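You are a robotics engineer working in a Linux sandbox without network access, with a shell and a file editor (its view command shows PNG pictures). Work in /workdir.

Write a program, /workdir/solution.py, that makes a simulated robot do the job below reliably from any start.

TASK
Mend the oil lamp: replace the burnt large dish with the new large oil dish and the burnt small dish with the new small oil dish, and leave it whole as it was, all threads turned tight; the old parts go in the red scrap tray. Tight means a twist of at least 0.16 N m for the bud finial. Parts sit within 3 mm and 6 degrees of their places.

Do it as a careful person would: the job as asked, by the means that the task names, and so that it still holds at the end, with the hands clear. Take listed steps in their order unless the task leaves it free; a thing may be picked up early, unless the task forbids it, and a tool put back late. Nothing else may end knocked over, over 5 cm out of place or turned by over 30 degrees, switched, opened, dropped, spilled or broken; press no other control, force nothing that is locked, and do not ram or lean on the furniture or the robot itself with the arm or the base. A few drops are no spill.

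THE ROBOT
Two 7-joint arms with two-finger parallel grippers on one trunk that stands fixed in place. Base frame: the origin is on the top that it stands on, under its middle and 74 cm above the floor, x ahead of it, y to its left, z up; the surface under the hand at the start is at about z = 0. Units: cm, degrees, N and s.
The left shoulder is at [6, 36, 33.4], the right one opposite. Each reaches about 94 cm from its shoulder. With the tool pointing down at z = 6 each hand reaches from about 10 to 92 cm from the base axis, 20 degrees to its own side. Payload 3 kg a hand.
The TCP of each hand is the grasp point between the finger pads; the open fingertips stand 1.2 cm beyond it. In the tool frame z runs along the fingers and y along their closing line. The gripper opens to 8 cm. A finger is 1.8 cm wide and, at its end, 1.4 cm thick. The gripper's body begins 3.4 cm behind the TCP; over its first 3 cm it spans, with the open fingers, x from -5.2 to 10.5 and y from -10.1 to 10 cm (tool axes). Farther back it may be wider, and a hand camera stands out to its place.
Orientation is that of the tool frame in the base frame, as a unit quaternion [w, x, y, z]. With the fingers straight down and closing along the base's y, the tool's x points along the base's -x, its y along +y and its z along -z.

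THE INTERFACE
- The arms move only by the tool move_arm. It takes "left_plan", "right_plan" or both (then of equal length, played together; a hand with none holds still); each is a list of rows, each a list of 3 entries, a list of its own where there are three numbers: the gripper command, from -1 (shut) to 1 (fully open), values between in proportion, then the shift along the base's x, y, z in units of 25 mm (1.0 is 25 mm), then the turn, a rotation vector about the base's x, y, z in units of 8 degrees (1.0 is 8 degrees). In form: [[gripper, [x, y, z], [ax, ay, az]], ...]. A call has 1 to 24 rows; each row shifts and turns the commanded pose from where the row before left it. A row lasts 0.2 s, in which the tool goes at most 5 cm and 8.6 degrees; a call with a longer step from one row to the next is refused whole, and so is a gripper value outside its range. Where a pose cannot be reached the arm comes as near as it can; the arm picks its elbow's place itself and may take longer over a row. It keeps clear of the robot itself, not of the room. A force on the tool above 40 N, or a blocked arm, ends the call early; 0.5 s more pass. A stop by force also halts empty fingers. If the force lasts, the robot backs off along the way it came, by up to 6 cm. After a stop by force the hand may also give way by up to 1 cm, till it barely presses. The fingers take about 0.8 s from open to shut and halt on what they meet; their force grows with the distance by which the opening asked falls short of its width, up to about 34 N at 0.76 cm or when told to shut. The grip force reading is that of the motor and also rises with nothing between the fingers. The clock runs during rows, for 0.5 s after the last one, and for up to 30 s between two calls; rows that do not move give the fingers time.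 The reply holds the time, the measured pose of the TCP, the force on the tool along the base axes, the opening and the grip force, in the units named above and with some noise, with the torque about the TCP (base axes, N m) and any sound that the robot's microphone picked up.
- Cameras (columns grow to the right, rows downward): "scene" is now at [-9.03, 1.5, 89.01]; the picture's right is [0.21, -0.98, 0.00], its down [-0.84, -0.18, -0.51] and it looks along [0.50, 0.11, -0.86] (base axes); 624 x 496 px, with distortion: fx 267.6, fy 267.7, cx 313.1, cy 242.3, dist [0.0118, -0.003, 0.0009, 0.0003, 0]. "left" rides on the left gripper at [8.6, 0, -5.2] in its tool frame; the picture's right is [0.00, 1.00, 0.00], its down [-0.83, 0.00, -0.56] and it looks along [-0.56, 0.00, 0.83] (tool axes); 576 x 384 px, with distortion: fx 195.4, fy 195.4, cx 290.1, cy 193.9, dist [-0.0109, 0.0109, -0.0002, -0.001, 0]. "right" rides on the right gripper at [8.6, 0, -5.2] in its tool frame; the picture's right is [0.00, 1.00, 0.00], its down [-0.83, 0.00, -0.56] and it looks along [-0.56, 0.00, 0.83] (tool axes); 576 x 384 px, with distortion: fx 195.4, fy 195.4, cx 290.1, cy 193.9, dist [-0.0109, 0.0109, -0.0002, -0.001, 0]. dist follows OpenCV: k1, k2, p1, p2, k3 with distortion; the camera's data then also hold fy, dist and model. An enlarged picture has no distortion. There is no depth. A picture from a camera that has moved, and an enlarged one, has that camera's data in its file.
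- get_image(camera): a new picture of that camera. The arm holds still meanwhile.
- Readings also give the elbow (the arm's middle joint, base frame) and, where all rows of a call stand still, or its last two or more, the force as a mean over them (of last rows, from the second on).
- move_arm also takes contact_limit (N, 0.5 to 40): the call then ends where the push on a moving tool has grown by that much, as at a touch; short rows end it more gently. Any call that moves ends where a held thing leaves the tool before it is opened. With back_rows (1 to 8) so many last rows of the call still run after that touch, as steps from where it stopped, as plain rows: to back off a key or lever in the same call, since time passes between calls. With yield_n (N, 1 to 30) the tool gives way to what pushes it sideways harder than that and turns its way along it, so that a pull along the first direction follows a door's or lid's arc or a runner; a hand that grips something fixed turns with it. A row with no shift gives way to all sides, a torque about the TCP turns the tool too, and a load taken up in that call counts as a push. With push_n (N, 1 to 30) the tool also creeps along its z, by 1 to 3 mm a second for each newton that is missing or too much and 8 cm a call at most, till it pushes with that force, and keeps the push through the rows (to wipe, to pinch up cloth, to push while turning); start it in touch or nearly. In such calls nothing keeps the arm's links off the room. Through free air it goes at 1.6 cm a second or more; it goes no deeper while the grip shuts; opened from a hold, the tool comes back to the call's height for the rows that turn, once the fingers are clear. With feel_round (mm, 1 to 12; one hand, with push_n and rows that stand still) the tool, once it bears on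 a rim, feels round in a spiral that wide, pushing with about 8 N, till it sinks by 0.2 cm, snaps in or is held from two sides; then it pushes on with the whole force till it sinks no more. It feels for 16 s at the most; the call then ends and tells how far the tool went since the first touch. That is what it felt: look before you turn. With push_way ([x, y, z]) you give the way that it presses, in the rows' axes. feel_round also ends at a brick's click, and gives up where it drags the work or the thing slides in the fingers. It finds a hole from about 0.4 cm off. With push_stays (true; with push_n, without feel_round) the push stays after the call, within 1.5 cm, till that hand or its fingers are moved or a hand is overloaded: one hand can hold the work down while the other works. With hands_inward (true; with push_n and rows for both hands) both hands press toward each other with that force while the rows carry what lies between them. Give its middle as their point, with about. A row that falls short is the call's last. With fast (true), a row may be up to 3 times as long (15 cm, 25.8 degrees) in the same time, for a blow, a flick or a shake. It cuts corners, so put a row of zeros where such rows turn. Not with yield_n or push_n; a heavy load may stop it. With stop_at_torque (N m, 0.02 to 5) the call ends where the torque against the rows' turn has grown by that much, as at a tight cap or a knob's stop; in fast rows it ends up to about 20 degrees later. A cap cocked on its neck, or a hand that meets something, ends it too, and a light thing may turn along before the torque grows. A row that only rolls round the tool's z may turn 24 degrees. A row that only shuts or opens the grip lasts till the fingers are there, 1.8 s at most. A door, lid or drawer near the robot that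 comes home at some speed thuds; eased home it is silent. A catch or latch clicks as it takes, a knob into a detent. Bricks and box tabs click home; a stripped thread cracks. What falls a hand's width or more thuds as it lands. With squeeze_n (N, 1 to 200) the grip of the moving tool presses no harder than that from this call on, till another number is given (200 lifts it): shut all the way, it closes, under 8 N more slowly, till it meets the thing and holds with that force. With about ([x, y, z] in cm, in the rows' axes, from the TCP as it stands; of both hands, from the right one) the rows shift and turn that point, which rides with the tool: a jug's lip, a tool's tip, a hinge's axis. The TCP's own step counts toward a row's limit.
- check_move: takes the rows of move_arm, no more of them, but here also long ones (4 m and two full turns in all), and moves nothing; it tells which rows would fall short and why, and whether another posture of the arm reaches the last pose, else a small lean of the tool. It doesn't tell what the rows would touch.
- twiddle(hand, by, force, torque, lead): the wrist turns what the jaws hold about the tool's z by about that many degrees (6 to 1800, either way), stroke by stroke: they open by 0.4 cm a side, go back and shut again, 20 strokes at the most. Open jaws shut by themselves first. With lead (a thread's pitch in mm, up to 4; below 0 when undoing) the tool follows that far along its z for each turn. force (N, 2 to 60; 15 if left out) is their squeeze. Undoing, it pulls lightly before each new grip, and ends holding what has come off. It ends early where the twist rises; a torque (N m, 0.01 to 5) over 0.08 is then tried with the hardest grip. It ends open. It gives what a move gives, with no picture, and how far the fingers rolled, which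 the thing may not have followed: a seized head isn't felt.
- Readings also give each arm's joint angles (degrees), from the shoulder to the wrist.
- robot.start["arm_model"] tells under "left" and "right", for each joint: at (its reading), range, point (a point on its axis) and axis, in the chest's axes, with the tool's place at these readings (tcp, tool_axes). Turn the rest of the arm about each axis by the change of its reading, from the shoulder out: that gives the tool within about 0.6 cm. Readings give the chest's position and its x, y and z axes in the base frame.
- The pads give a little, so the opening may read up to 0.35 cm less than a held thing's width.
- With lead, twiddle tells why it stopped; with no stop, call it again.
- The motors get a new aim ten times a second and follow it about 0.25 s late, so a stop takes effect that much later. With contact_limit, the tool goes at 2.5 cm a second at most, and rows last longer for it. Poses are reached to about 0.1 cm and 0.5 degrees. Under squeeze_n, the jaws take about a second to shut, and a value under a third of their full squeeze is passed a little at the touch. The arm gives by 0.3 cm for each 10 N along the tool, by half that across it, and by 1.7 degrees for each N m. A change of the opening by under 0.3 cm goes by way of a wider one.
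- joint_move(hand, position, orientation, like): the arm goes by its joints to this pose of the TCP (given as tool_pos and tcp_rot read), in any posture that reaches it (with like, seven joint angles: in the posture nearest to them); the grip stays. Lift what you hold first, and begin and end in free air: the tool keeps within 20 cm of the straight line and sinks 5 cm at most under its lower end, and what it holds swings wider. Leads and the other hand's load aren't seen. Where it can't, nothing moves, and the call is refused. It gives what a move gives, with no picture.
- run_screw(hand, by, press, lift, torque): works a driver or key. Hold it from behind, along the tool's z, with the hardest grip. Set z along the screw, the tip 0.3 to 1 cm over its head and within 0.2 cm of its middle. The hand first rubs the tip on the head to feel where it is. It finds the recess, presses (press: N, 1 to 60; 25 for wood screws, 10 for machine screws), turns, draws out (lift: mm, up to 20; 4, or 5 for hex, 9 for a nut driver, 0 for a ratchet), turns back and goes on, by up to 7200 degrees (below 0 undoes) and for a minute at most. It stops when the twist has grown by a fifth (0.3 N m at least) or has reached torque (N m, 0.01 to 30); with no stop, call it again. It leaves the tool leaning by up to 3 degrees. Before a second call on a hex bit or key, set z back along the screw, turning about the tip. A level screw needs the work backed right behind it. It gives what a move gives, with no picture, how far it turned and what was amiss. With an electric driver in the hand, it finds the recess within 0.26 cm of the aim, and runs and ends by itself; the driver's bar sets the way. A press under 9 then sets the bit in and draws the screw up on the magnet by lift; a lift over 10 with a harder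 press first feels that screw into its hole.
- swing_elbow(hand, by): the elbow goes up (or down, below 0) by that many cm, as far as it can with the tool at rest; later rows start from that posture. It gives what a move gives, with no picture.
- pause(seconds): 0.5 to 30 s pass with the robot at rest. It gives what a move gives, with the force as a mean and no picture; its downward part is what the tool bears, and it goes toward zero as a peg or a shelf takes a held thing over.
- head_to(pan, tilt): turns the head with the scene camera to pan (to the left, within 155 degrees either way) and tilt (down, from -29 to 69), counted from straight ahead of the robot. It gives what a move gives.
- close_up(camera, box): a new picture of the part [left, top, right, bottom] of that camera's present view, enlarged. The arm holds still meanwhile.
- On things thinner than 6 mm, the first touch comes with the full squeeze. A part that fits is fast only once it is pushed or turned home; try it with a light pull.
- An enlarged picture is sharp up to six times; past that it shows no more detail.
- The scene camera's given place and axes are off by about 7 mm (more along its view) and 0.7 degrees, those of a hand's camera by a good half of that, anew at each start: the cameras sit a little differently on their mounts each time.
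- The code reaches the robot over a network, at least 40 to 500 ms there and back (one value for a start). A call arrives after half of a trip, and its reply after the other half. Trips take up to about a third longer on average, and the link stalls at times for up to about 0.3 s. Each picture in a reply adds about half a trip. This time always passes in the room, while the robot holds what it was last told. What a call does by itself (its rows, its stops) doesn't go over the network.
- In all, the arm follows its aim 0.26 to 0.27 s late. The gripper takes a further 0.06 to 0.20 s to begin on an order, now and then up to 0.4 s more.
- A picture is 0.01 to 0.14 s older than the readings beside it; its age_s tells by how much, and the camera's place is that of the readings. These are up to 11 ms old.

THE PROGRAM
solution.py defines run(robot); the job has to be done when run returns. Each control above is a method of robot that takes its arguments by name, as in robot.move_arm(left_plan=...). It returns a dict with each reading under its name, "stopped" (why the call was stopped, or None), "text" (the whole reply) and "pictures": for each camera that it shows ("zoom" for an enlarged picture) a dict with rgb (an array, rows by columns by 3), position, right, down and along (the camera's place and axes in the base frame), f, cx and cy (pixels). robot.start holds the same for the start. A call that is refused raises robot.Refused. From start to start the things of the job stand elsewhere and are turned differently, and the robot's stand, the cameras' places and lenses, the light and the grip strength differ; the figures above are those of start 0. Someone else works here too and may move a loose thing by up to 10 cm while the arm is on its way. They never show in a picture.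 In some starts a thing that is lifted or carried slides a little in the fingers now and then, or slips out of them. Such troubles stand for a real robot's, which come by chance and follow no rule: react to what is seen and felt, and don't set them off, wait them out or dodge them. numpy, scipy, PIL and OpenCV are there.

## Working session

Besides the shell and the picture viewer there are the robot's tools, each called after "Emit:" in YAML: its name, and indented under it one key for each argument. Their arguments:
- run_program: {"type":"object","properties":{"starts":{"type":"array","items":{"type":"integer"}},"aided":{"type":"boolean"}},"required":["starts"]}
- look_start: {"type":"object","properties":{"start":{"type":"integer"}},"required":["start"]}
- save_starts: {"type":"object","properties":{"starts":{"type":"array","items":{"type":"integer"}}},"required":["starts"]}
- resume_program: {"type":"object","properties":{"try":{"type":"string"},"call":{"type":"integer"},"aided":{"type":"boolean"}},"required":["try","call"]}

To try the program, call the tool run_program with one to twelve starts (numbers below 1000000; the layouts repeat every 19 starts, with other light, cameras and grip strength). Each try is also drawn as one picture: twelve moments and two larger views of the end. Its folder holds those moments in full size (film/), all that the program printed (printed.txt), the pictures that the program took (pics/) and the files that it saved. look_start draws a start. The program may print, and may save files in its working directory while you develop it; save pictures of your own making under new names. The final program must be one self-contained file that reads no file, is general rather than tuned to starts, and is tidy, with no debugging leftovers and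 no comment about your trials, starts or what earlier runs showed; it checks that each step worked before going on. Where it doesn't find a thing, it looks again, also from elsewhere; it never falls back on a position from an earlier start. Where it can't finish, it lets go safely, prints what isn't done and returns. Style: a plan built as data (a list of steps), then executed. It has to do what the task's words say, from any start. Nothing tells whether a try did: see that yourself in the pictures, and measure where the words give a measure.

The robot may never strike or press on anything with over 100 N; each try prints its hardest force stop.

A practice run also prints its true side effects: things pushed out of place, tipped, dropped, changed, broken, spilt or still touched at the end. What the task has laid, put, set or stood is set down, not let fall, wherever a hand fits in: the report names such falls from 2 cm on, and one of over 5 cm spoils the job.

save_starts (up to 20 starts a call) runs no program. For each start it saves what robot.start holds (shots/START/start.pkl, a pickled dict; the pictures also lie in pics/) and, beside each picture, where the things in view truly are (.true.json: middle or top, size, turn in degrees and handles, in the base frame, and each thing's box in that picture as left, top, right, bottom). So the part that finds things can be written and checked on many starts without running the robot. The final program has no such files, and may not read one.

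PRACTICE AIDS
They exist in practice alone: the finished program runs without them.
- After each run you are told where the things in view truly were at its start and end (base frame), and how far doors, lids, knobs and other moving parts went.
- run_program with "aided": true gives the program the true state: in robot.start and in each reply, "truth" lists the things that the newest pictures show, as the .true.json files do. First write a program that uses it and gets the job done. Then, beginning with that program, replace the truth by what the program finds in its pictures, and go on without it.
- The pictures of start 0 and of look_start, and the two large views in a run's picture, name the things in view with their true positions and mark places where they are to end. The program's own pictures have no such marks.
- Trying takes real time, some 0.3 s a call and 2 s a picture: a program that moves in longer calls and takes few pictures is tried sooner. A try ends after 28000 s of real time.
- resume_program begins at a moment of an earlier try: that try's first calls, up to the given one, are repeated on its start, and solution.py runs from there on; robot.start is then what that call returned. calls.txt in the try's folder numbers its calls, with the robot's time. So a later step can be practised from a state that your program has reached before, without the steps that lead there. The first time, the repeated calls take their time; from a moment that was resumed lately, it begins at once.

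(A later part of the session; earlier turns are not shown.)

```bash
cd /workdir/dev && cat p1_base.py p1b_shapes.py p2_motion.py
```

```text
"""Mend the oil lamp: swap its two burnt dishes for the new ones and screw the finial tight.

Lengths are in cm and angles in degrees. A pose is a 4 x 4 matrix in the base frame. A thing's
own frame has its origin in the middle of its underside and z up its axis; a dish's x points
at one of its five spouts.
"""
from contextlib import suppress
from dataclasses import dataclass, replace

import cv2
import numpy as np
from scipy import ndimage
from scipy.spatial.transform import Rotation


class Trouble(Exception):
    """Something did not work out as it should."""


# ---------------------------------------------------------------- geometry

X, Y, Z = np.eye(3)


def turn(axis, degrees):
    pose = np.eye(4)
    pose[:3, :3] = Rotation.from_rotvec(np.asarray(axis, float) * degrees, degrees=True).as_matrix()
    return pose


def shift(vector):
    pose = np.eye(4)
    pose[:len(vector), 3] = vector
    return pose


def upright(position, yaw=0.0):
    return shift(position) @ turn(Z, yaw)


def raised(pose, height):
    return shift(Z * height) @ pose


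def inverse(pose):
    return np.linalg.inv(pose)


def carry(pose, points):
    """The points, given in the frame of a pose (or of a stack of poses), in the outer frame."""
    return points @ np.swapaxes(pose[..., :3, :3], -1, -2) + pose[..., None, :3, 3]


def length(vectors):
    return np.linalg.norm(vectors, axis=-1)


def unit(vectors):
    return vectors / np.maximum(length(vectors), 1e-9)[..., None]


def wrap(degrees, period=360.0):
    return (degrees + period / 2) % period - period / 2


def bearing(vectors):
    return np.degrees(np.arctan2(vectors[..., 1], vectors[..., 0]))


def ring(radius, height, degrees):
    angles = np.radians(degrees)
    return np.stack(np.broadcast_arrays(radius * np.cos(angles), radius * np.sin(angles), height), -1)


def lean(pose):
    """How far the z axis of a pose is from pointing straight up."""
    return float(np.degrees(np.arccos(np.clip(pose[2, 2], -1, 1))))


def difference(start, end):
    """The shift and the rotation vector, in base axes, that lead from one pose to another."""
    rotation = Rotation.from_matrix(end[:3, :3] @ start[:3, :3].T)
    return end[:3, 3] - start[:3, 3], rotation.as_rotvec(degrees=True)


def nudged(pose, step, rotation):
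    moved = turn(rotation, 1.0) @ pose
    moved[:3, 3] = pose[:3, 3] + step
    return moved


def line(start, end, pace=4.0, turn_pace=8.0):
    """Evenly spaced poses from just after start up to end."""
    step, rotation = difference(start, end)
    count = max(1, int(np.ceil(max(length(step) / pace, length(rotation) / turn_pace))))
    return [nudged(start, step * k / count, rotation * k / count) for k in range(1, count + 1)]


FINGERS_DOWN = turn(Y, 180)
ROUND = np.arange(0, 360, 30.0)


# ---------------------------------------------------------------- the things

SPOUT_SPACING = 72.0
SPOUT_WIDTH = 8.4


class Shape:
    """A turned part, from its section: a closed line of corners (radius, height, flare at the spouts, crease).

    bulk: upright cylinders (radius, height) that hold it. grip: where the TCP goes, as (radius, height).
    opening: of the jaws, to go round it. thickness: the least and the most that shut jaws read on it.
    """

    def __init__(self, section, bulk, grip=None, opening=0.0, thickness=None, rim=0.0):
        self.bulk, self.grip, self.opening, self.thickness, self.rim = bulk, grip, opening, thickness, rim
        self.radius, self.height = bulk[0][0], bulk[-1][1]
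        corners = np.array(section + section[:1], float)
        self.corners, self.sides = corners[:-1, :2], np.diff(corners[:, :2], axis=0)
        counts = np.ceil(length(self.sides) / 0.25)
        steps = np.concatenate([k + np.arange(count) / count for k, count in enumerate(counts)])
        radius, height, flare, crease = (np.interp(steps, range(len(corners)), values)[:, None] for values in corners.T)
        angles = np.arange(0, 360, 3.0)
        mesh = ring(radius + flare * np.exp(-(wrap(angles, SPOUT_SPACING) / SPOUT_WIDTH) ** 2), height, angles)
        around, along = np.roll(mesh, -1, 1) - mesh, np.roll(mesh, -1, 0) - mesh
        normals = unit(np.cross(around + np.roll(around, -1, 0), along + np.roll(along, -1, 1)))
        self.edge_middles = np.vstack([mesh + around / 2, mesh + along / 2]).reshape(-1, 3)
        self.edge_ways = np.vstack([around, along]).reshape(-1, 3)
        self.edge_faces = np.array([[normals, normals], [np.roll(normals, 1, k) for k in (0, 1)]]).reshape(2, -1, 3)
        self.edge_creases = np.repeat([(crease[:, 0] == 1) & (steps % 1 == 0), steps < 0], len(angles))
        self.edge_levels = (self.edge_faces * self.edge_middles).sum(-1)

    def edges(self, eye):
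        """The short edges that may show from a point: their middles, their ways, and the way out of the part."""
        front = self.edge_faces @ eye > self.edge_levels
        chosen = (front[0] != front[1]) | (self.edge_creases & front[0])
        return self.edge_middles[chosen], self.edge_ways[chosen], unit(self.edge_faces[:, chosen].sum(0))

    def distance(self, points):
        flat = np.stack([length(points[..., :2]), points[..., 2]], -1)[..., None, :] - self.corners
        shares = np.clip((flat * self.sides).sum(-1) / (self.sides ** 2).sum(-1), 0, 1)
        return length(flat - shares[..., None] * self.sides).min(-1)

    def hides(self, points, eye):
        """Whether the line from each point to the eye goes through one of the part's cones."""
        along = unit(self.sides)
        across = along[:, ::-1] * [1, -1]
        start, way = points[:, None], (eye - points)[:, None]
        level, climb = (self.corners * across).sum(1) - across[:, 1] * start[..., 2], -across[:, 1] * way[..., 2]
        a, b, c = (across[:, 0] ** 2 * (u * v)[..., :2].sum(-1) - rest
                   for u, v, rest in ((way, way, climb ** 2), (way, start, climb * level), (start, start, level ** 2)))
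        root = np.sqrt(np.maximum(b * b - a * c, 0))
        share = np.array([root - b, -root - b]) / np.where(a == 0, 1e-12, a)
        hit = start + share[..., None] * way
        flat = np.stack([length(hit[..., :2]), hit[..., 2]], -1) - self.corners - self.sides / 2
        return ((np.abs(share - 0.5) < 0.5) & (np.abs((flat * across).sum(-1)) < 1e-3)
                & (np.abs((flat * along).sum(-1)) < length(self.sides) / 2)).any((0, 2))


def dish_shape(rim):
    wall = [(1.0, 0, 0, 1), (0.36, 1.28, 0.02, 0), (0.01, 1.94, 0.127, 0), (0.06, 2.0, 0.133, 0), (0.18, 2.0, 0.129, 0),
            (0.24, 1.86, 0.11, 0), (0.6, 1.1, 0.04, 0), (0.96, 0.3, 0, 1)]
    section = [(rim - inside, height, rim * flare, crease) for inside, height, flare, crease in wall]
    return Shape([(0.5, 0, 0, 1), *section, (0.36, 0.3, 0, 1)], ((1.13 * rim, 2.0),),
                 (rim - 0.04, 2.2), 1.3, (0.2, 0.7), rim)


def round_shape(corners, *details):
    return Shape([(radius, height, 0, crease) for radius, height, crease in corners], *details)


LARGE_DISH = dish_shape(5.8)
SMALL_DISH = dish_shape(4.2)
FOOT = round_shape([(0, 0, 0), (5.8, 0, 0), (6, 0.63, 1), (5.2, 0.9, 1), (4.97, 1.3, 1), (3.28, 1.67, 1), (1.42, 2.85, 1),
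                    (1.2, 3.6, 0), (1.82, 4.4, 1), (0.3, 4.4, 1), (0.3, 11.27, 0), (0.2, 11.4, 1), (0, 11.4, 0)],
                   ((6.0, 0.7), (5.2, 1.5), (3.4, 2.6), (1.9, 4.4), (0.4, 11.4)))
STEM = round_shape([(0.36, 0, 1), (1.5, 0, 1), (1.49, 0.4, 1), (0.91, 0.7, 1), (0.8, 1.3, 0), (1.38, 2.33, 0),
                    (1.38, 3.27, 0), (0.8, 4.3, 0), (0.91, 4.9, 1), (1.49, 5.2, 1), (1.5, 5.6, 1), (0.36, 5.6, 1)],
                   ((1.5, 5.6),), (0, 3.7), 4.2, (2.3, 3.1))
FINIAL = round_shape([(0, 0, 0), (1.1, 0, 1), (1.1, 0.3, 1), (0.75, 0.7, 1), (0.74, 1.74, 0), (1.22, 2.54, 0),
                      (1.22, 3.69, 0), (0.37, 5.16, 0), (0.1, 5.8, 1), (0, 5.8, 0)],
                     ((1.3, 5.8),), (0, 3.2), 3.6, (2.1, 2.8))

WALL_SLOPE = 23.0
ROD_TOP = 11.4
THREAD_PITCH, THREAD_LENGTH = 0.1, 0.62
TIGHT = 0.28        # N m, with a margin over what is asked
TRAY_HALF, TRAY_FLOOR, TRAY_HEIGHT = np.array([10.0, 13.0]), 0.4, 2.2
LEAFLET_HALF, LEAFLET_FRONT = np.array([15.25, 21.0]), -9.65
LEAFLET_FACE = shift(X * LEAFLET_FRONT) @ turn(Y, -60.5) @ shift(X * LEAFLET_HALF[0])


@dataclass(eq=False)
class Part:
    name: str
    shape: Shape
    seat: float                 # its height on the lamp
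    colour: str
    place: str                  # upright on the "lamp", "table" or "tray"; else "hand", "loose" or "lost"
    pose: np.ndarray = None
    measured: bool = False      # whether its pose comes from a close look

    def middle(self):
        return self.pose[:3, 3] + self.pose[:3, 2] * self.shape.height / 2

    def hulls(self, margin=0.0):
        return [carry(self.pose, np.vstack([ring(radius + margin, z, ROUND) for z in (0, height)]))
                for radius, height in self.shape.bulk]


def lamp_parts():
    return [Part("foot", FOOT, 0.0, "brass", "lamp"),
            Part("burnt large dish", LARGE_DISH, 4.4, "dark", "lamp"),
            Part("stem", STEM, 4.7, "brass", "lamp"),
            Part("burnt small dish", SMALL_DISH, 10.3, "dark", "lamp"),
            Part("finial", FINIAL, 10.6, "brass", "lamp"),
            Part("new large dish", LARGE_DISH, 4.4, "brass", "table"),
            Part("new small dish", SMALL_DISH, 10.3, "brass", "table")]


@dataclass
class Grip:
    """A way to hold a part. The tool's poses in the part's frame differ only by a turn of the part."""
    poses: np.ndarray
    opening: float
    thickness: tuple


def grips(shape, unusual=False):
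    """A dish is pinched by its wall between two spouts, and a slim part is taken from above.

    The unusual grips come at a slant, or take a slim part from its side or by its ends.
    """
    radius, height = shape.grip
    jaws = shape.opening, shape.thickness
    if shape.rim:
        pinch = shift([radius, 0, height]) @ turn(Y, WALL_SLOPE)
        firsts = [(turn(Z, SPOUT_SPACING / 2 + aside) @ pinch @ shift(Z * abs(slant) / 100) @ turn(X, slant)
                   @ turn(Z, side), jaws)
                  for aside in (0, -12, 12) for slant in ((-25, 25) if unusual else (0,)) for side in (90, -90)]
    elif unusual:
        middle = shift([0.45, 0, 2.95])
        firsts = [(middle @ turn(Y, slant) @ turn(Z, side), jaws) for slant in (34, 62, 90, 120) for side in (0, 180)]
        firsts += [(middle @ turn(Y, 90) @ turn(Z, side), (7.0, (5.1, 6.0))) for side in (90, -90)]
    else:
        firsts = [(shift(Z * height), jaws)]
    spins = np.array([turn(Z, spin) for spin in np.arange(0, 360, SPOUT_SPACING if shape.rim else 10)])
    return [Grip(spins @ first @ FINGERS_DOWN, *jaws) for first, jaws in firsts]

# ---------------------------------------------------------------- the arms

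# Balls (x, y, z, radius) in the tool frame that cover the hand, its camera and the wrist.
HAND_BALLS = np.array(
    [(x, y, -4.4, 1.0) for x in (-1.2, 1.2) for y in np.linspace(-9.2, 9.2, 15)]
    + [(0, y, -8.0, 3.2) for y in np.linspace(-7.2, 7.2, 7)]
    + [(-2.2, 0, -7.0, 3.2), (8.7, 0, -5.8, 2.4), (5.5, 0, -8.5, 2.5), (0, 6, -13.0, 3.0), (0, -6, -13.0, 3.0)]
    + [(0, 0, z, 5.0) for z in (-13, -17, -21, -25)])
FINGER_BALLS = np.array([(0, 0.7, 0.1, 1.0), (0, 0.7, -1.0, 1.0), (0, 1.3, -2.4, 1.3)]
                        + [(x, y, 1.1, 0.1) for x in (-0.8, 0.8) for y in (0.1, 1.3)])
# Balls that cover the links: the joint they are placed from, the joint whose axis runs along the link and
# the way along it, the joint whose axis runs across the link and the way along that, and the radius.
SHOULDER_BALLS = [(1, 0, -7, 1, -4, 5.8), (1, 0, 0, 1, -7.5, 5.6), (1, 0, 0, 1, 0, 5.8), (1, 2, 0, 1, 7.5, 5.6),
                  (1, 2, 7, 1, 4, 5.8), (1, 2, 14, 1, 0, 6.5), (1, 2, 22, 1, 0, 7.0)]
FOREARM_BALLS = [(3, 2, 0, 3, 6, 8.0), (3, 2, 0, 3, -6, 8.0), (4, 4, -29, 5, 0, 8.5), (4, 4, -22, 5, 0, 7.5),
                 (4, 4, -17, 5, 5, 5.5), (4, 4, -9, 5, 8.3, 4.5), (4, 4, 0, 5, 8, 5.0), (4, 4, 0, 5, 0, 5.5)]
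ROWS_PER_CALL = 24


class Chain:
    """The kinematics of one arm, with its elbow up."""

    def __init__(self, model, chest):
        self.readings = np.array(model["at"])
        self.limits = np.array(model["range"])
        self.points = np.array(model["point"]) + chest
        self.axes = unit(np.array(model["axis"]))
        self.tool = shift(np.array(model["tcp"]) + chest)
        self.tool[:3, :3] = np.array(model["tool_axes"]).T
        self.shoulder = self.points[0]
        self.sense = np.sign(self.axes[0, 2])

    def forward(self, angles):
        frame = np.tile(np.eye(4), (len(angles), 1, 1))
        points, axes = [], []
        for point, axis, change in zip(self.points, self.axes, (angles - self.readings).T):
            points.append(frame[:, :3, :3] @ point + frame[:, :3, 3])
            axes.append(frame[:, :3, :3] @ axis)
            joint = np.tile(np.eye(4), (len(angles), 1, 1))
            joint[:, :3, :3] = Rotation.from_rotvec(np.outer(change, axis), degrees=True).as_matrix()
            joint[:, :3, 3] = point - joint[:, :3, :3] @ point
            frame = frame @ joint
        return np.stack(points, 1), np.stack(axes, 1), frame @ self.tool

    def spin(self, poses):
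        """The tool's turn about the vertical, counted so that it lies in the wrist's range."""
        plain = poses @ FINGERS_DOWN
        spin = np.degrees(np.arctan2(plain[..., 1, 0] - plain[..., 0, 1], plain[..., 0, 0] + plain[..., 1, 1]))
        wrist = poses[..., :3, 3] - 20.0 * poses[..., :3, 2]
        middle = bearing(wrist - self.shoulder) - self.sense * self.limits[6].mean()
        return middle + wrap(spin - middle)

    def solve(self, poses, facing=None):
        """For each pose: the balls that cover the arm, how many degrees it is inside the easy range, its angles.

        The shoulder faces the given way, or else the wrist.
        """
        heading = bearing(poses[:, :3, 3] - 20.0 * poses[:, :3, 2] - self.shoulder)
        angles = np.tile([0.0, -10.0, 0.0, 125.0, 0.0, 60.0, 0.0], (len(poses), 1))
        angles[:, 0] = self.sense * (heading if facing is None else facing)
        angles[:, 2] = self.sense * heading - angles[:, 0]
        angles[:, 6] = self.sense * (heading - self.spin(poses))
        for _ in range(12):
            points, axes, tool = self.forward(angles)
            twist = Rotation.from_matrix(poses[:, :3, :3] @ np.swapaxes(tool[:, :3, :3], 1, 2)).as_rotvec()
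            error = np.hstack([poses[:, :3, 3] - tool[:, :3, 3], 20 * twist])
            slope = np.concatenate([np.cross(axes, tool[:, None, :3, 3] - points), 20 * axes], 2)
            slope[:, 2 if facing is None else 0] = 0
            normal = slope @ np.swapaxes(slope, 1, 2) + np.eye(7)
            change = np.degrees(np.linalg.solve(normal, slope @ error[..., None])[..., 0])
            angles += change / np.maximum(1, np.abs(change).max(1, keepdims=True) / 25)
        low = np.array([-120, -62, -100, 58, -85, 10, self.limits[6, 0] + 35])
        high = np.array([120, 85, 100, 167, 85, 150, self.limits[6, 1] - 35])
        ease = np.minimum(angles - low, high - angles).min(1)
        return link_balls(points, axes * self.sense), np.where(length(error) < 0.3, ease, -90.0), angles


def link_balls(points, axes):
    """Balls that cover an arm from the shoulder to the wrist, from its joints' places and axes."""
    return np.stack([np.insert(points[:, joint] + way * axes[:, along] + side * axes[:, across], 3, radius, 1)
                     for joint, along, way, across, side, radius in SHOULDER_BALLS + FOREARM_BALLS], 1)


def placed_balls(poses, balls):
    centres = carry(poses, balls[:, :3])
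    return np.concatenate([centres, np.broadcast_to(balls[:, 3:], centres.shape[:-1] + (1,))], -1)


def tool_balls(opening):
    finger = FINGER_BALLS + [0, opening / 2, 0, 0]
    return np.vstack([HAND_BALLS, finger, finger * [1, -1, 1, 1]])


class Arm:
    """One arm: its readings, the pose it was last told to take, and its plain moves."""

    def __init__(self, robot, name):
        self.robot, self.name = robot, name
        self.chain = Chain(robot.start["arm_model"][name], np.array(robot.start["chest position"]))
        self.read(robot.start)
        self.aim = self.pose
        self.opening = self.width
        self.load = None        # the part in the hand
        self.hold = None        # its pose in the tool frame
        self.grasp = None       # the Grip that holds it
        self.shunned = []       # poses that did not work out

    def read(self, reply):
        w, x, y, z = reply[self.name + "_tcp_rot"]
        self.pose = shift(reply[self.name + "_tool_pos"])
        self.pose[:3, :3] = Rotation.from_quat([x, y, z, w]).as_matrix()
        self.force = np.array(reply.get(self.name + "_mean force", reply[self.name + "_wrist_force"]))
        self.moment = np.array(reply[self.name + "_moment"])  # DEV
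        self.width = reply[self.name + "_grip_width"]
        self.angles = np.array(reply[self.name + "_joint angles"])
        self.clock = reply['clock']  # DEV
        log_angles(self, reply)  # DEV
        if reply.get('stopped') or 'sound' in reply['text']: print('   STOP', self.name, self.clock, reply.get('stopped'), [l for l in reply['text'].split(chr(10)) if 'sound' in l])  # DEV
        return reply

    def balls(self):
        points, axes, _ = self.chain.forward(self.angles[None])
        return np.vstack([link_balls(points, axes * self.chain.sense)[0], placed_balls(self.pose, tool_balls(self.width))])

    def follow(self, poses, **options):
        """Go through the poses, one row each; return why the arm stopped early, or None."""
        for first in range(0, len(poses), ROWS_PER_CALL):
            rows, jaws = [], float(np.clip(self.opening / 4 - 1, -1, 1))
            for pose in poses[first:first + ROWS_PER_CALL]:
                step, rotation = difference(self.aim, pose)
                rows.append([jaws, np.round(step / 2.5, 6).tolist(), np.round(rotation / 8, 6).tolist()])
                self.aim = pose
            reply = self.read(self.robot.move_arm(**{self.name + "_plan": rows}, **options))
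            stopped = reply["stopped"] or "out of reach" * ("out of reach" in reply["text"])
            if self.load and ("left the tool" in stopped or self.width < self.grasp.thickness[0] / 2):
                raise Trouble(f"the {self.unload('lost').name} slipped out of the {self.name} hand")
            if stopped:
                self.aim = self.pose
                return stopped
        return None

    def unload(self, place):
        part, self.load = self.load, None
        part.pose, part.place = self.pose @ self.hold, place
        return part

    def go(self, pose, pace=3.0, **options):
        return self.follow(line(self.aim, pose, pace), **options)

    def rest(self, rows=2):
        return self.follow([self.aim] * rows)

    def settle(self, pose, within=0.025):
        """Trim the commanded pose until the measured one is the pose asked for."""
        for _ in range(4):
            step, rotation = difference(self.pose, pose)
            if length(step) < within and length(rotation) < 12 * within:
                break
            self.follow(line(self.aim, nudged(self.aim, step, rotation)) + [nudged(self.aim, step, rotation)])

    def astray(self, facing=None):
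        """By how many degrees the joints are from their usual posture, or from that in which the shoulder faces a way."""
        _, ease, angles = self.chain.solve(self.aim[None], facing)
        return np.abs(angles[0] - self.angles)[:6].max() * (ease[0] > -20)

    def take_posture(self, facing=None):
        """With the hand at rest in free air, bring the elbow back up, or make the shoulder face a certain way."""
        change = self.astray(facing)
        if change < (18 if facing is None else 10):
            return
        if change > 70 and self.aim[2, 3] < 25:     # on a long swing the hand may sink a little
            self.go(raised(self.aim, 25 - self.aim[2, 3]))
        angles = self.chain.solve(self.aim[None], facing)[2][0]
        x, y, z, w = Rotation.from_matrix(self.aim[:3, :3]).as_quat().tolist()
        goal = dict(hand=self.name, position=self.aim[:3, 3].tolist(), orientation=[w, x, y, z])
        print('   posture', self.name, self.clock, self.aim[:3, 3].round(), self.angles.round(), '->', angles.round(), facing)  # DEV
        with suppress(self.robot.Refused):
            for like in np.linspace(self.angles, angles, int(change / 30) + 2)[1:]:
                before = self.angles  # DEV
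                self.read(self.robot.joint_move(like=like.tolist(), **goal))
                self.aim = self.pose
                print('      ', self.clock, self.angles.round(), 'bulge', (self.chain.forward((before + self.angles)[None] / 2)[2][0, :3, 3] - self.pose[:3, 3]).round(1))  # DEV

    def cross(self, poses):
        """Follow a long way through free air bit by bit, so that the elbow cannot stray far."""
        stopped = None
        while poses and not stopped:
            self.take_posture()
            rows = 8 if self.astray() < 25 else 2
            stopped, poses = self.follow(line(self.aim, poses[0]) + poses[1:rows]), poses[rows:]
        return stopped

    def set_jaws(self, opening):
        self.opening = opening
        self.rest(1)
```

```bash
cd /workdir/dev && cat p2b_room.py p3_coarse.py
```

```text
# ---------------------------------------------------------------- keeping clear

ELBOW_GIVE = 5.0    # an arm swings its forearm this far round the other's shoulder by itself


def outside_cylinder(points, radius, height):
    over = np.stack([length(points[..., :2]) - radius, np.abs(points[..., 2] - height / 2) - height / 2], -1)
    return length(np.maximum(over, 0)) + np.minimum(over.max(-1), 0)


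def outside_rod(points, start, end, radius):
    start, way = np.array(start, float), np.subtract(end, start)
    share = np.clip((points - start) @ way / (way @ way), 0, 1)
    return length(points - start - share[..., None] * way) - radius


def gap_between(balls, others):
    """For each stack of balls, the smallest gap to any of the other balls."""
    centres, other_centres = balls[..., :3], others[:, :3]
    squares = (centres ** 2).sum(-1)[..., None] + (other_centres ** 2).sum(-1) - 2 * centres @ other_centres.T
    return (np.sqrt(np.maximum(squares, 0)) - balls[..., 3:] - others[:, 3]).min((-1, -2))


def load_balls(shape, hold):
    radius, height = shape.bulk[0]
    if shape.rim:
        centres = np.vstack([ring(radius - 1.3, 1.2, np.arange(0, 360, 18)), ring(radius / 3, 1.2, ROUND[::2])])
        return placed_balls(hold, np.insert(centres, 3, 1.2, 1))
    return placed_balls(hold, np.array([(0, 0, z, radius) for z in (radius, height / 2)]))


class Room:
    """What is known to stand round the arms, and how well poses and ways keep clear of it."""

    def __init__(self, arms, parts):
        self.arms, self.parts = arms, parts
        self.walls = []
        self.leaflet = None
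        self.tray = None

    def other(self, arm):
        return next(each for each in self.arms if each is not arm)

    def known(self):
        return [part for part in self.parts if part.pose is not None and part.place not in ("hand", "lost")]

    def clearance(self, balls, ignored=()):
        """For each stack of balls, the room that is left beyond a safe margin."""
        points = balls[..., :3]
        gaps = [outside_rod(points, (0, 0, 0), (0, 0, 12), 6.5), outside_rod(points, (0, 0, 12), (-13, 0, 88), 5.5)]
        gaps += [distance - 3.0 - points @ way for way, distance in self.walls]
        for arm in self.arms:
            around = points - arm.chain.shoulder * [1, 1, 0]
            gaps += [outside_cylinder(around, *size) for size in ((10.5, 4), (8.5, 13), (7.5, 36))]
        if self.leaflet is not None:
            up, along, out = np.moveaxis(carry(inverse(self.leaflet @ LEAFLET_FACE), points), -1, 0)
            gaps.append(np.max([out, up - LEAFLET_HALF[0], np.abs(along) - LEAFLET_HALF[1]], 0) - 2.5)
        if self.tray is not None:
            local = carry(inverse(self.tray), points)
            from_rim = (np.abs(local[..., :2]) - TRAY_HALF + 0.15).max(-1)
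            gaps.append(np.hypot(from_rim, np.maximum(local[..., 2] - TRAY_HEIGHT + 0.2, 0)) - 0.7)
        for part in self.known():
            if part not in ignored:
                local = carry(inverse(part.pose), points)
                gaps += [outside_cylinder(local, *size) - 0.8 for size in part.shape.bulk]
        return (np.min(gaps, 0) - balls[..., 3]).min(-1)

    def comfort(self, arm, poses, opening=None, ignored=(), idle=None, loaded=False):
        """For each tool pose a mark up to 3: below 0 it is out of reach or too near to something."""
        poses = np.asarray(poses)
        links, ease, _ = arm.chain.solve(poses)
        balls = tool_balls(arm.width if opening is None else opening)
        if loaded:
            balls = np.vstack([balls, load_balls(arm.load.shape, arm.hold)])
        hand, forearm = placed_balls(poses, balls), links[:, len(SHOULDER_BALLS):]
        idle = self.other(arm).balls() if idle is None else idle
        yielding = idle - np.outer(np.arange(len(idle)) < 5, [0, 0, 0, ELBOW_GIVE])
        gap = np.minimum(gap_between(hand, idle) - 2.0, gap_between(forearm, yielding))
        room = self.clearance(np.concatenate([hand, forearm], 1), ignored)
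        over_table = 6 * (hand[..., 2] - 1.15 * hand[..., 3]).min(1)
        shunned = [0.2 + np.maximum(length(poses[:, :3, 3] - pose[:3, 3]) - 2, 0)
                   + np.maximum(8 * np.abs(poses - pose)[:, :3, :3].max((1, 2)) - 2, 0) for pose in arm.shunned]
        return np.min([room, gap, 0.8 + gap / 6, ease / 6, over_table, *shunned], 0).clip(None, 3)

    def route(self, arm, goal):
        """The lowest clear way to a pose: up to a height, across, and down from it."""
        best_mark, best = -0.5, None
        lowest = min(arm.aim[2, 3], goal[2, 3])
        if length(goal[:2, 3] - arm.aim[:2, 3]) > 6:
            lowest = max(lowest, 13)
        allowance = np.minimum(self.comfort(arm, [arm.aim, goal], loaded=arm.load is not None) - 1.0, 0)
        for height in [lowest] + [z for z in (13, 17, 21, 26, 32, 38, 45) if z > lowest + 1]:
            for reach in (None, 48, 39, 32):
                legs = travel(arm.chain, arm.aim, goal, height, reach)
                marks = self.comfort(arm, legs, loaded=arm.load is not None)
                ends = np.exp(-np.arange(len(legs)) / 4)
                mark = (marks - np.minimum(allowance[0] * ends, allowance[1] * ends[::-1])).min()
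                if mark > 0.7:
                    return legs
                if mark > best_mark + 0.1:
                    best_mark, best = mark, legs
        return best


def travel(chain, start, goal, height, reach):
    """Poses from start to goal by way of a height: straight across, or round the shoulder at a reach."""
    first, last = (raised(pose, max(0, height - pose[2, 3])) for pose in (start, goal))
    corners = (np.array([first[:3, 3], last[:3, 3]]) - chain.shoulder) * [1, 1, 0]
    if reach:
        corners = np.insert(corners, 1, ring(reach, 0, np.linspace(*bearing(corners), 7)[1:-1]), 0)
    gone = np.insert(np.cumsum(length(np.diff(corners, axis=0)) + 1e-6), 0, 0)
    spins = chain.spin(start), chain.spin(goal)
    plain = first @ turn(Z, spins[0])
    step, rotation = difference(plain, last @ turn(Z, spins[1]))
    count = int(max(np.hypot(gone[-1], step[2]) / 4.4, (length(rotation) + abs(spins[1] - spins[0])) / 7.8)) + 1
    shares = np.arange(count + 1) / count
    points = np.stack([np.interp(shares * gone[-1], gone, values) for values in corners.T], 1)
    turns = bearing(points) + np.interp(shares, [0, 1], spins - bearing(points[[0, -1]]))
    legs = [nudged(plain, point - points[0] + Z * share * step[2], share * rotation) @ turn(Z, -spin)
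            for share, point, spin in zip(shares, points, turns)] + [goal]
    return [pose for a, b in zip([start] + legs, legs) for pose in line(a, b, 4.8, 8.5)]

# ---------------------------------------------------------------- pictures

def camera_pose(data):
    pose = shift(data["position"])
    axes = np.array([data["right"], data["down"], data["along"]]).T
    pose[:3, :3] = Rotation.from_matrix(axes).as_matrix()
    return pose


def grid(*axes):
    return np.stack(np.meshgrid(*axes, indexing="ij"), -1).reshape(-1, len(axes)).astype(float)


def span(half, step):
    return np.arange(-round(half / step), round(half / step) + 1) * step


class Picture:
    """A picture with the lens and the pose of its camera."""

    def __init__(self, data):
        self.rgb = np.asarray(data["rgb"], np.float32)
        self.pose = camera_pose(data)
        self.focal = np.array([data["f"], data.get("fy", data["f"])])
        self.centre = np.array([data["cx"], data["cy"]])
        self.distortion = data.get("dist")
        self.size = np.array(self.rgb.shape[1::-1])
        self.colours = {}

    def project(self, points, camera=None):
        camera = self.pose if camera is None else camera
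        local = (points - camera[:3, 3]) @ camera[:3, :3]
        flat = np.clip(local[..., :2] / np.maximum(local[..., 2:], 1e-3), -4, 4)
        if self.distortion is not None:
            square = (flat ** 2).sum(-1, keepdims=True)
            flat = flat * np.clip(1 + square * (self.distortion[0] + square * self.distortion[1]), 0.8, 1.3)
        return flat * self.focal + self.centre

    def shows(self, pixels, border=0):
        return np.all((pixels >= border) & (pixels <= self.size - 1 - border), -1)

    def sample(self, layer, pixels):
        index = np.clip(np.rint(pixels).astype(int), 0, self.size - 1)
        return layer[index[..., 1], index[..., 0]] * self.shows(pixels)

    def covered_by(self, hulls):
        layer = np.zeros(self.size[::-1], np.uint8)
        for points in hulls:
            if ((points - self.pose[:3, 3]) @ self.pose[:3, 2]).min() > 0:
                cv2.fillConvexPoly(layer, cv2.convexHull(self.project(points).astype(np.int32)), 1)
        return layer > 0

    def wood_colour(self, logs):
        """The colour of the table top: the warmest of the common tones that are neither red nor yellow."""
        table = self.project(grid(np.arange(0, 56, 0.5), np.arange(-70, 60, 0.5), [0]))
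        columns, rows = np.rint(table[self.shows(table)]).astype(int).T
        tones = logs[rows, columns]
        tones = tones[np.abs(tones @ [1, -2, 1]) < 0.17]
        if len(tones) < 50:
            return np.nan
        warmth = tones @ [1, 0, -1]
        return np.median(tones[warmth > np.percentile(warmth, 88) - 0.25], 0)

    def sort_colours(self, robot_balls, known=()):
        """Make a layer for each colour: 1 where it is, -1 where it is not, 0 behind the robot or known parts."""
        logs = np.log(cv2.GaussianBlur(self.rgb, (0, 0), 0.7) + 6)
        red, green, blue = np.moveaxis(logs - self.wood_colour(logs), -1, 0)
        yellowness, redness = green - blue, red - green
        pale = (redness < -0.13) & (yellowness < 0.1)
        paper = ndimage.binary_opening((green > 0.5) & (yellowness < 0.05) & (redness > -0.255))
        brass = yellowness > 0.33
        glare = (self.rgb[..., :2].min(-1) > 235) & ndimage.binary_fill_holes(
            ndimage.binary_closing(brass, iterations=2))
        around = unit(grid(*[[-1, -0.4, 0.4, 1]] * 3))
        robot = self.covered_by([centre + radius * around for *centre, radius in robot_balls])
        seen = ~(robot & pale & ~glare) & ~self.covered_by([hull for part in known for hull in part.hulls(0.4)])
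        layers = {"brass": brass | glare,
                  "red": (redness > 0) & (redness - yellowness > 0.25),
                  "dark": (green < -0.3) & (redness < 0.35) & (yellowness > -0.12),
                  "paper": ndimage.grey_closing(paper & seen, self.size[0] // 22),
                  "wood": (np.abs(redness) < 0.13) & (np.abs(yellowness) < 0.2) & (green > -0.55)}
        layers["lamp"] = layers["brass"] | layers["dark"]
        self.colours = {name: (2.0 * layer - 1) * seen for name, layer in layers.items()}
        return self

    def colour_at(self, name, points):
        return self.sample(self.colours[name], self.project(points))


# ---------------------------------------------------------------- finding things by colour

# A pattern is a list of (points, colour, weight); a weight below 0 asks that this colour is not seen.

def inner_points(half, height):
    """Points strewn evenly over a rectangle, no two of them in the same row or column."""
    lattice = (np.outer(np.arange(233), [1, 144]) % 233 + 0.5) / 233
    return np.insert((2 * lattice - 1) * half, 2, height, 1)


def frame_points(half, height):
    return np.vstack([grid(span(0.8, 0.4), [-1, 1], [height]), grid([-1, 1], span(0.8, 0.4), [height])]) * [*half, 1]


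def part_pattern(part):
    radius = part.shape.rim
    inside = np.vstack([ring(radius - 0.9, 1.6, ROUND), ring(radius / 2, 1.0, ROUND[::2])])
    return [(inside, part.colour, 0.55), (ring(max(radius, 3) + 1.4, 1.4, ROUND), part.colour, -0.3),
            (ring(radius + 2.5, 0.0, ROUND), "paper", -0.15)]


def leaflet_pattern():
    frame = frame_points(LEAFLET_HALF + 1.0, 0)
    frame = frame[(frame[:, 0] > -1) | (np.abs(frame[:, 1]) < LEAFLET_HALF[1])]     # lower down the back leaf shows
    return [(carry(LEAFLET_FACE, inner_points(LEAFLET_HALF - 0.8, 0)), "paper", 0.55),
            (carry(LEAFLET_FACE, frame), "paper", -0.35), (grid([LEAFLET_FRONT - 1.5], span(18, 6), [0]), "wood", 0.1)]


def tray_pattern():
    return [(inner_points(TRAY_HALF - 0.4, 2.0), "red", 0.85), (frame_points(TRAY_HALF + 0.6, 2.0), "red", -0.15)]


def lamp_pattern():
    dishes = np.vstack([ring(5.0, 6.2, ROUND), ring(3.3, 12.0, ROUND)])
    return [(dishes, "dark", 0.4), (ring(5.3, 0.5, ROUND), "lamp", 0.25),
            (ring(0.4, 14.0, ROUND[::3]), "brass", 0.15), (ring(9.0, 4.0, ROUND), "lamp", -0.2)]


def match(picture, pattern, places):
    """How well a pattern fits at each of the places (x, y, yaw), from -1 to 1."""
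    scores = np.zeros(len(places))
    for yaw in np.unique(places[:, 2]):
        chosen = places[:, 2] == yaw
        origins = places[chosen] * [1, 1, 0]
        for points, colour, weight in pattern:
            seen = picture.colour_at(colour, origins[:, None] + carry(turn(Z, yaw), points))
            scores[chosen] += weight * (seen if weight > 0 else np.where(seen > 0, 1, -1)).mean(1)
    return scores


def spot_pattern(picture, pattern, yaws, allowed, doubt=lambda places: 0):
    """The best fit of a pattern at the allowed points of the table, less the doubt of its place: (score, pose)."""
    def scores_at(places):
        return match(picture, pattern, places) - doubt(places)

    step = 1.0 if len(yaws) == 1 else 2.0
    coarse = grid(np.arange(-10, 85, step), np.arange(-90, 80, step), yaws)
    coarse = coarse[allowed(coarse * [1, 1, 0])]
    fine = coarse[scores_at(coarse).argmax()] + grid(span(3, 0.4), span(3, 0.4), [0] if len(yaws) == 1 else span(8, 1))
    scores = scores_at(fine)
    x, y, yaw = fine[scores >= scores.max() - 0.015].mean(0)
    return scores.max(), upright([x, y, 0], yaw)


def follow_tray(picture, pose):
    """Where the tray is, given the pose it had: (score, pose). That pose stands unless the picture speaks against it."""
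    place, yaw = pose[:3, 3], bearing(pose[:3, 0])
    score, moved = spot_pattern(picture, tray_pattern(), yaw + span(20, 10), lambda points: length(points - place) < 14,
                                lambda places: 0.012 * length((places - [*place[:2], yaw]) * [1, 1, 0.2]))
    unmoved = match(picture, tray_pattern(), np.array([[*place[:2], yaw]]))[0]
    return (score, moved) if score > max(0.2, unmoved + 0.02) else (unmoved, pose)


def spot_wall(picture):
    """The back wall, by the yellow strip along its foot: (the way to it, its distance), or None."""
    points = grid(np.arange(0, 120, 0.5), np.arange(-120, 120, 0.5), [0])
    points = points[picture.colour_at("brass", points) > 0]
    away = unit(points - picture.pose[:3, 3] * [1, 1, 0])
    points = points[(picture.colour_at("wood", points - 3 * away) > 0) & (picture.colour_at("wood", points + 17 * away) <= 0)]
    most, found = 80, None
    for way in ring(1.0, 0.0, span(75, 0.5)):
        counts = np.convolve(np.histogram(points @ way, np.arange(35, 130, 0.5))[0], [0.5, 1, 1, 1, 0.5], "valid")
        if counts.max() > most:
            most, found = counts.max(), (way, 35 + counts.argmax() / 2)
    return found


def wall_end(picture, way, distance):
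    """How far to the right the strip along the back wall is seen to go."""
    along = np.arange(0, 140.0)
    points = np.outer(along, np.cross(way, Z)) + 2.5 * Z
    seen = np.any([picture.colour_at("brass", points + (distance + depth) * way) > 0 for depth in (-2, 0, 2)], 0)
    return along[ndimage.binary_opening(seen, np.ones(4))].max(initial=0)
```

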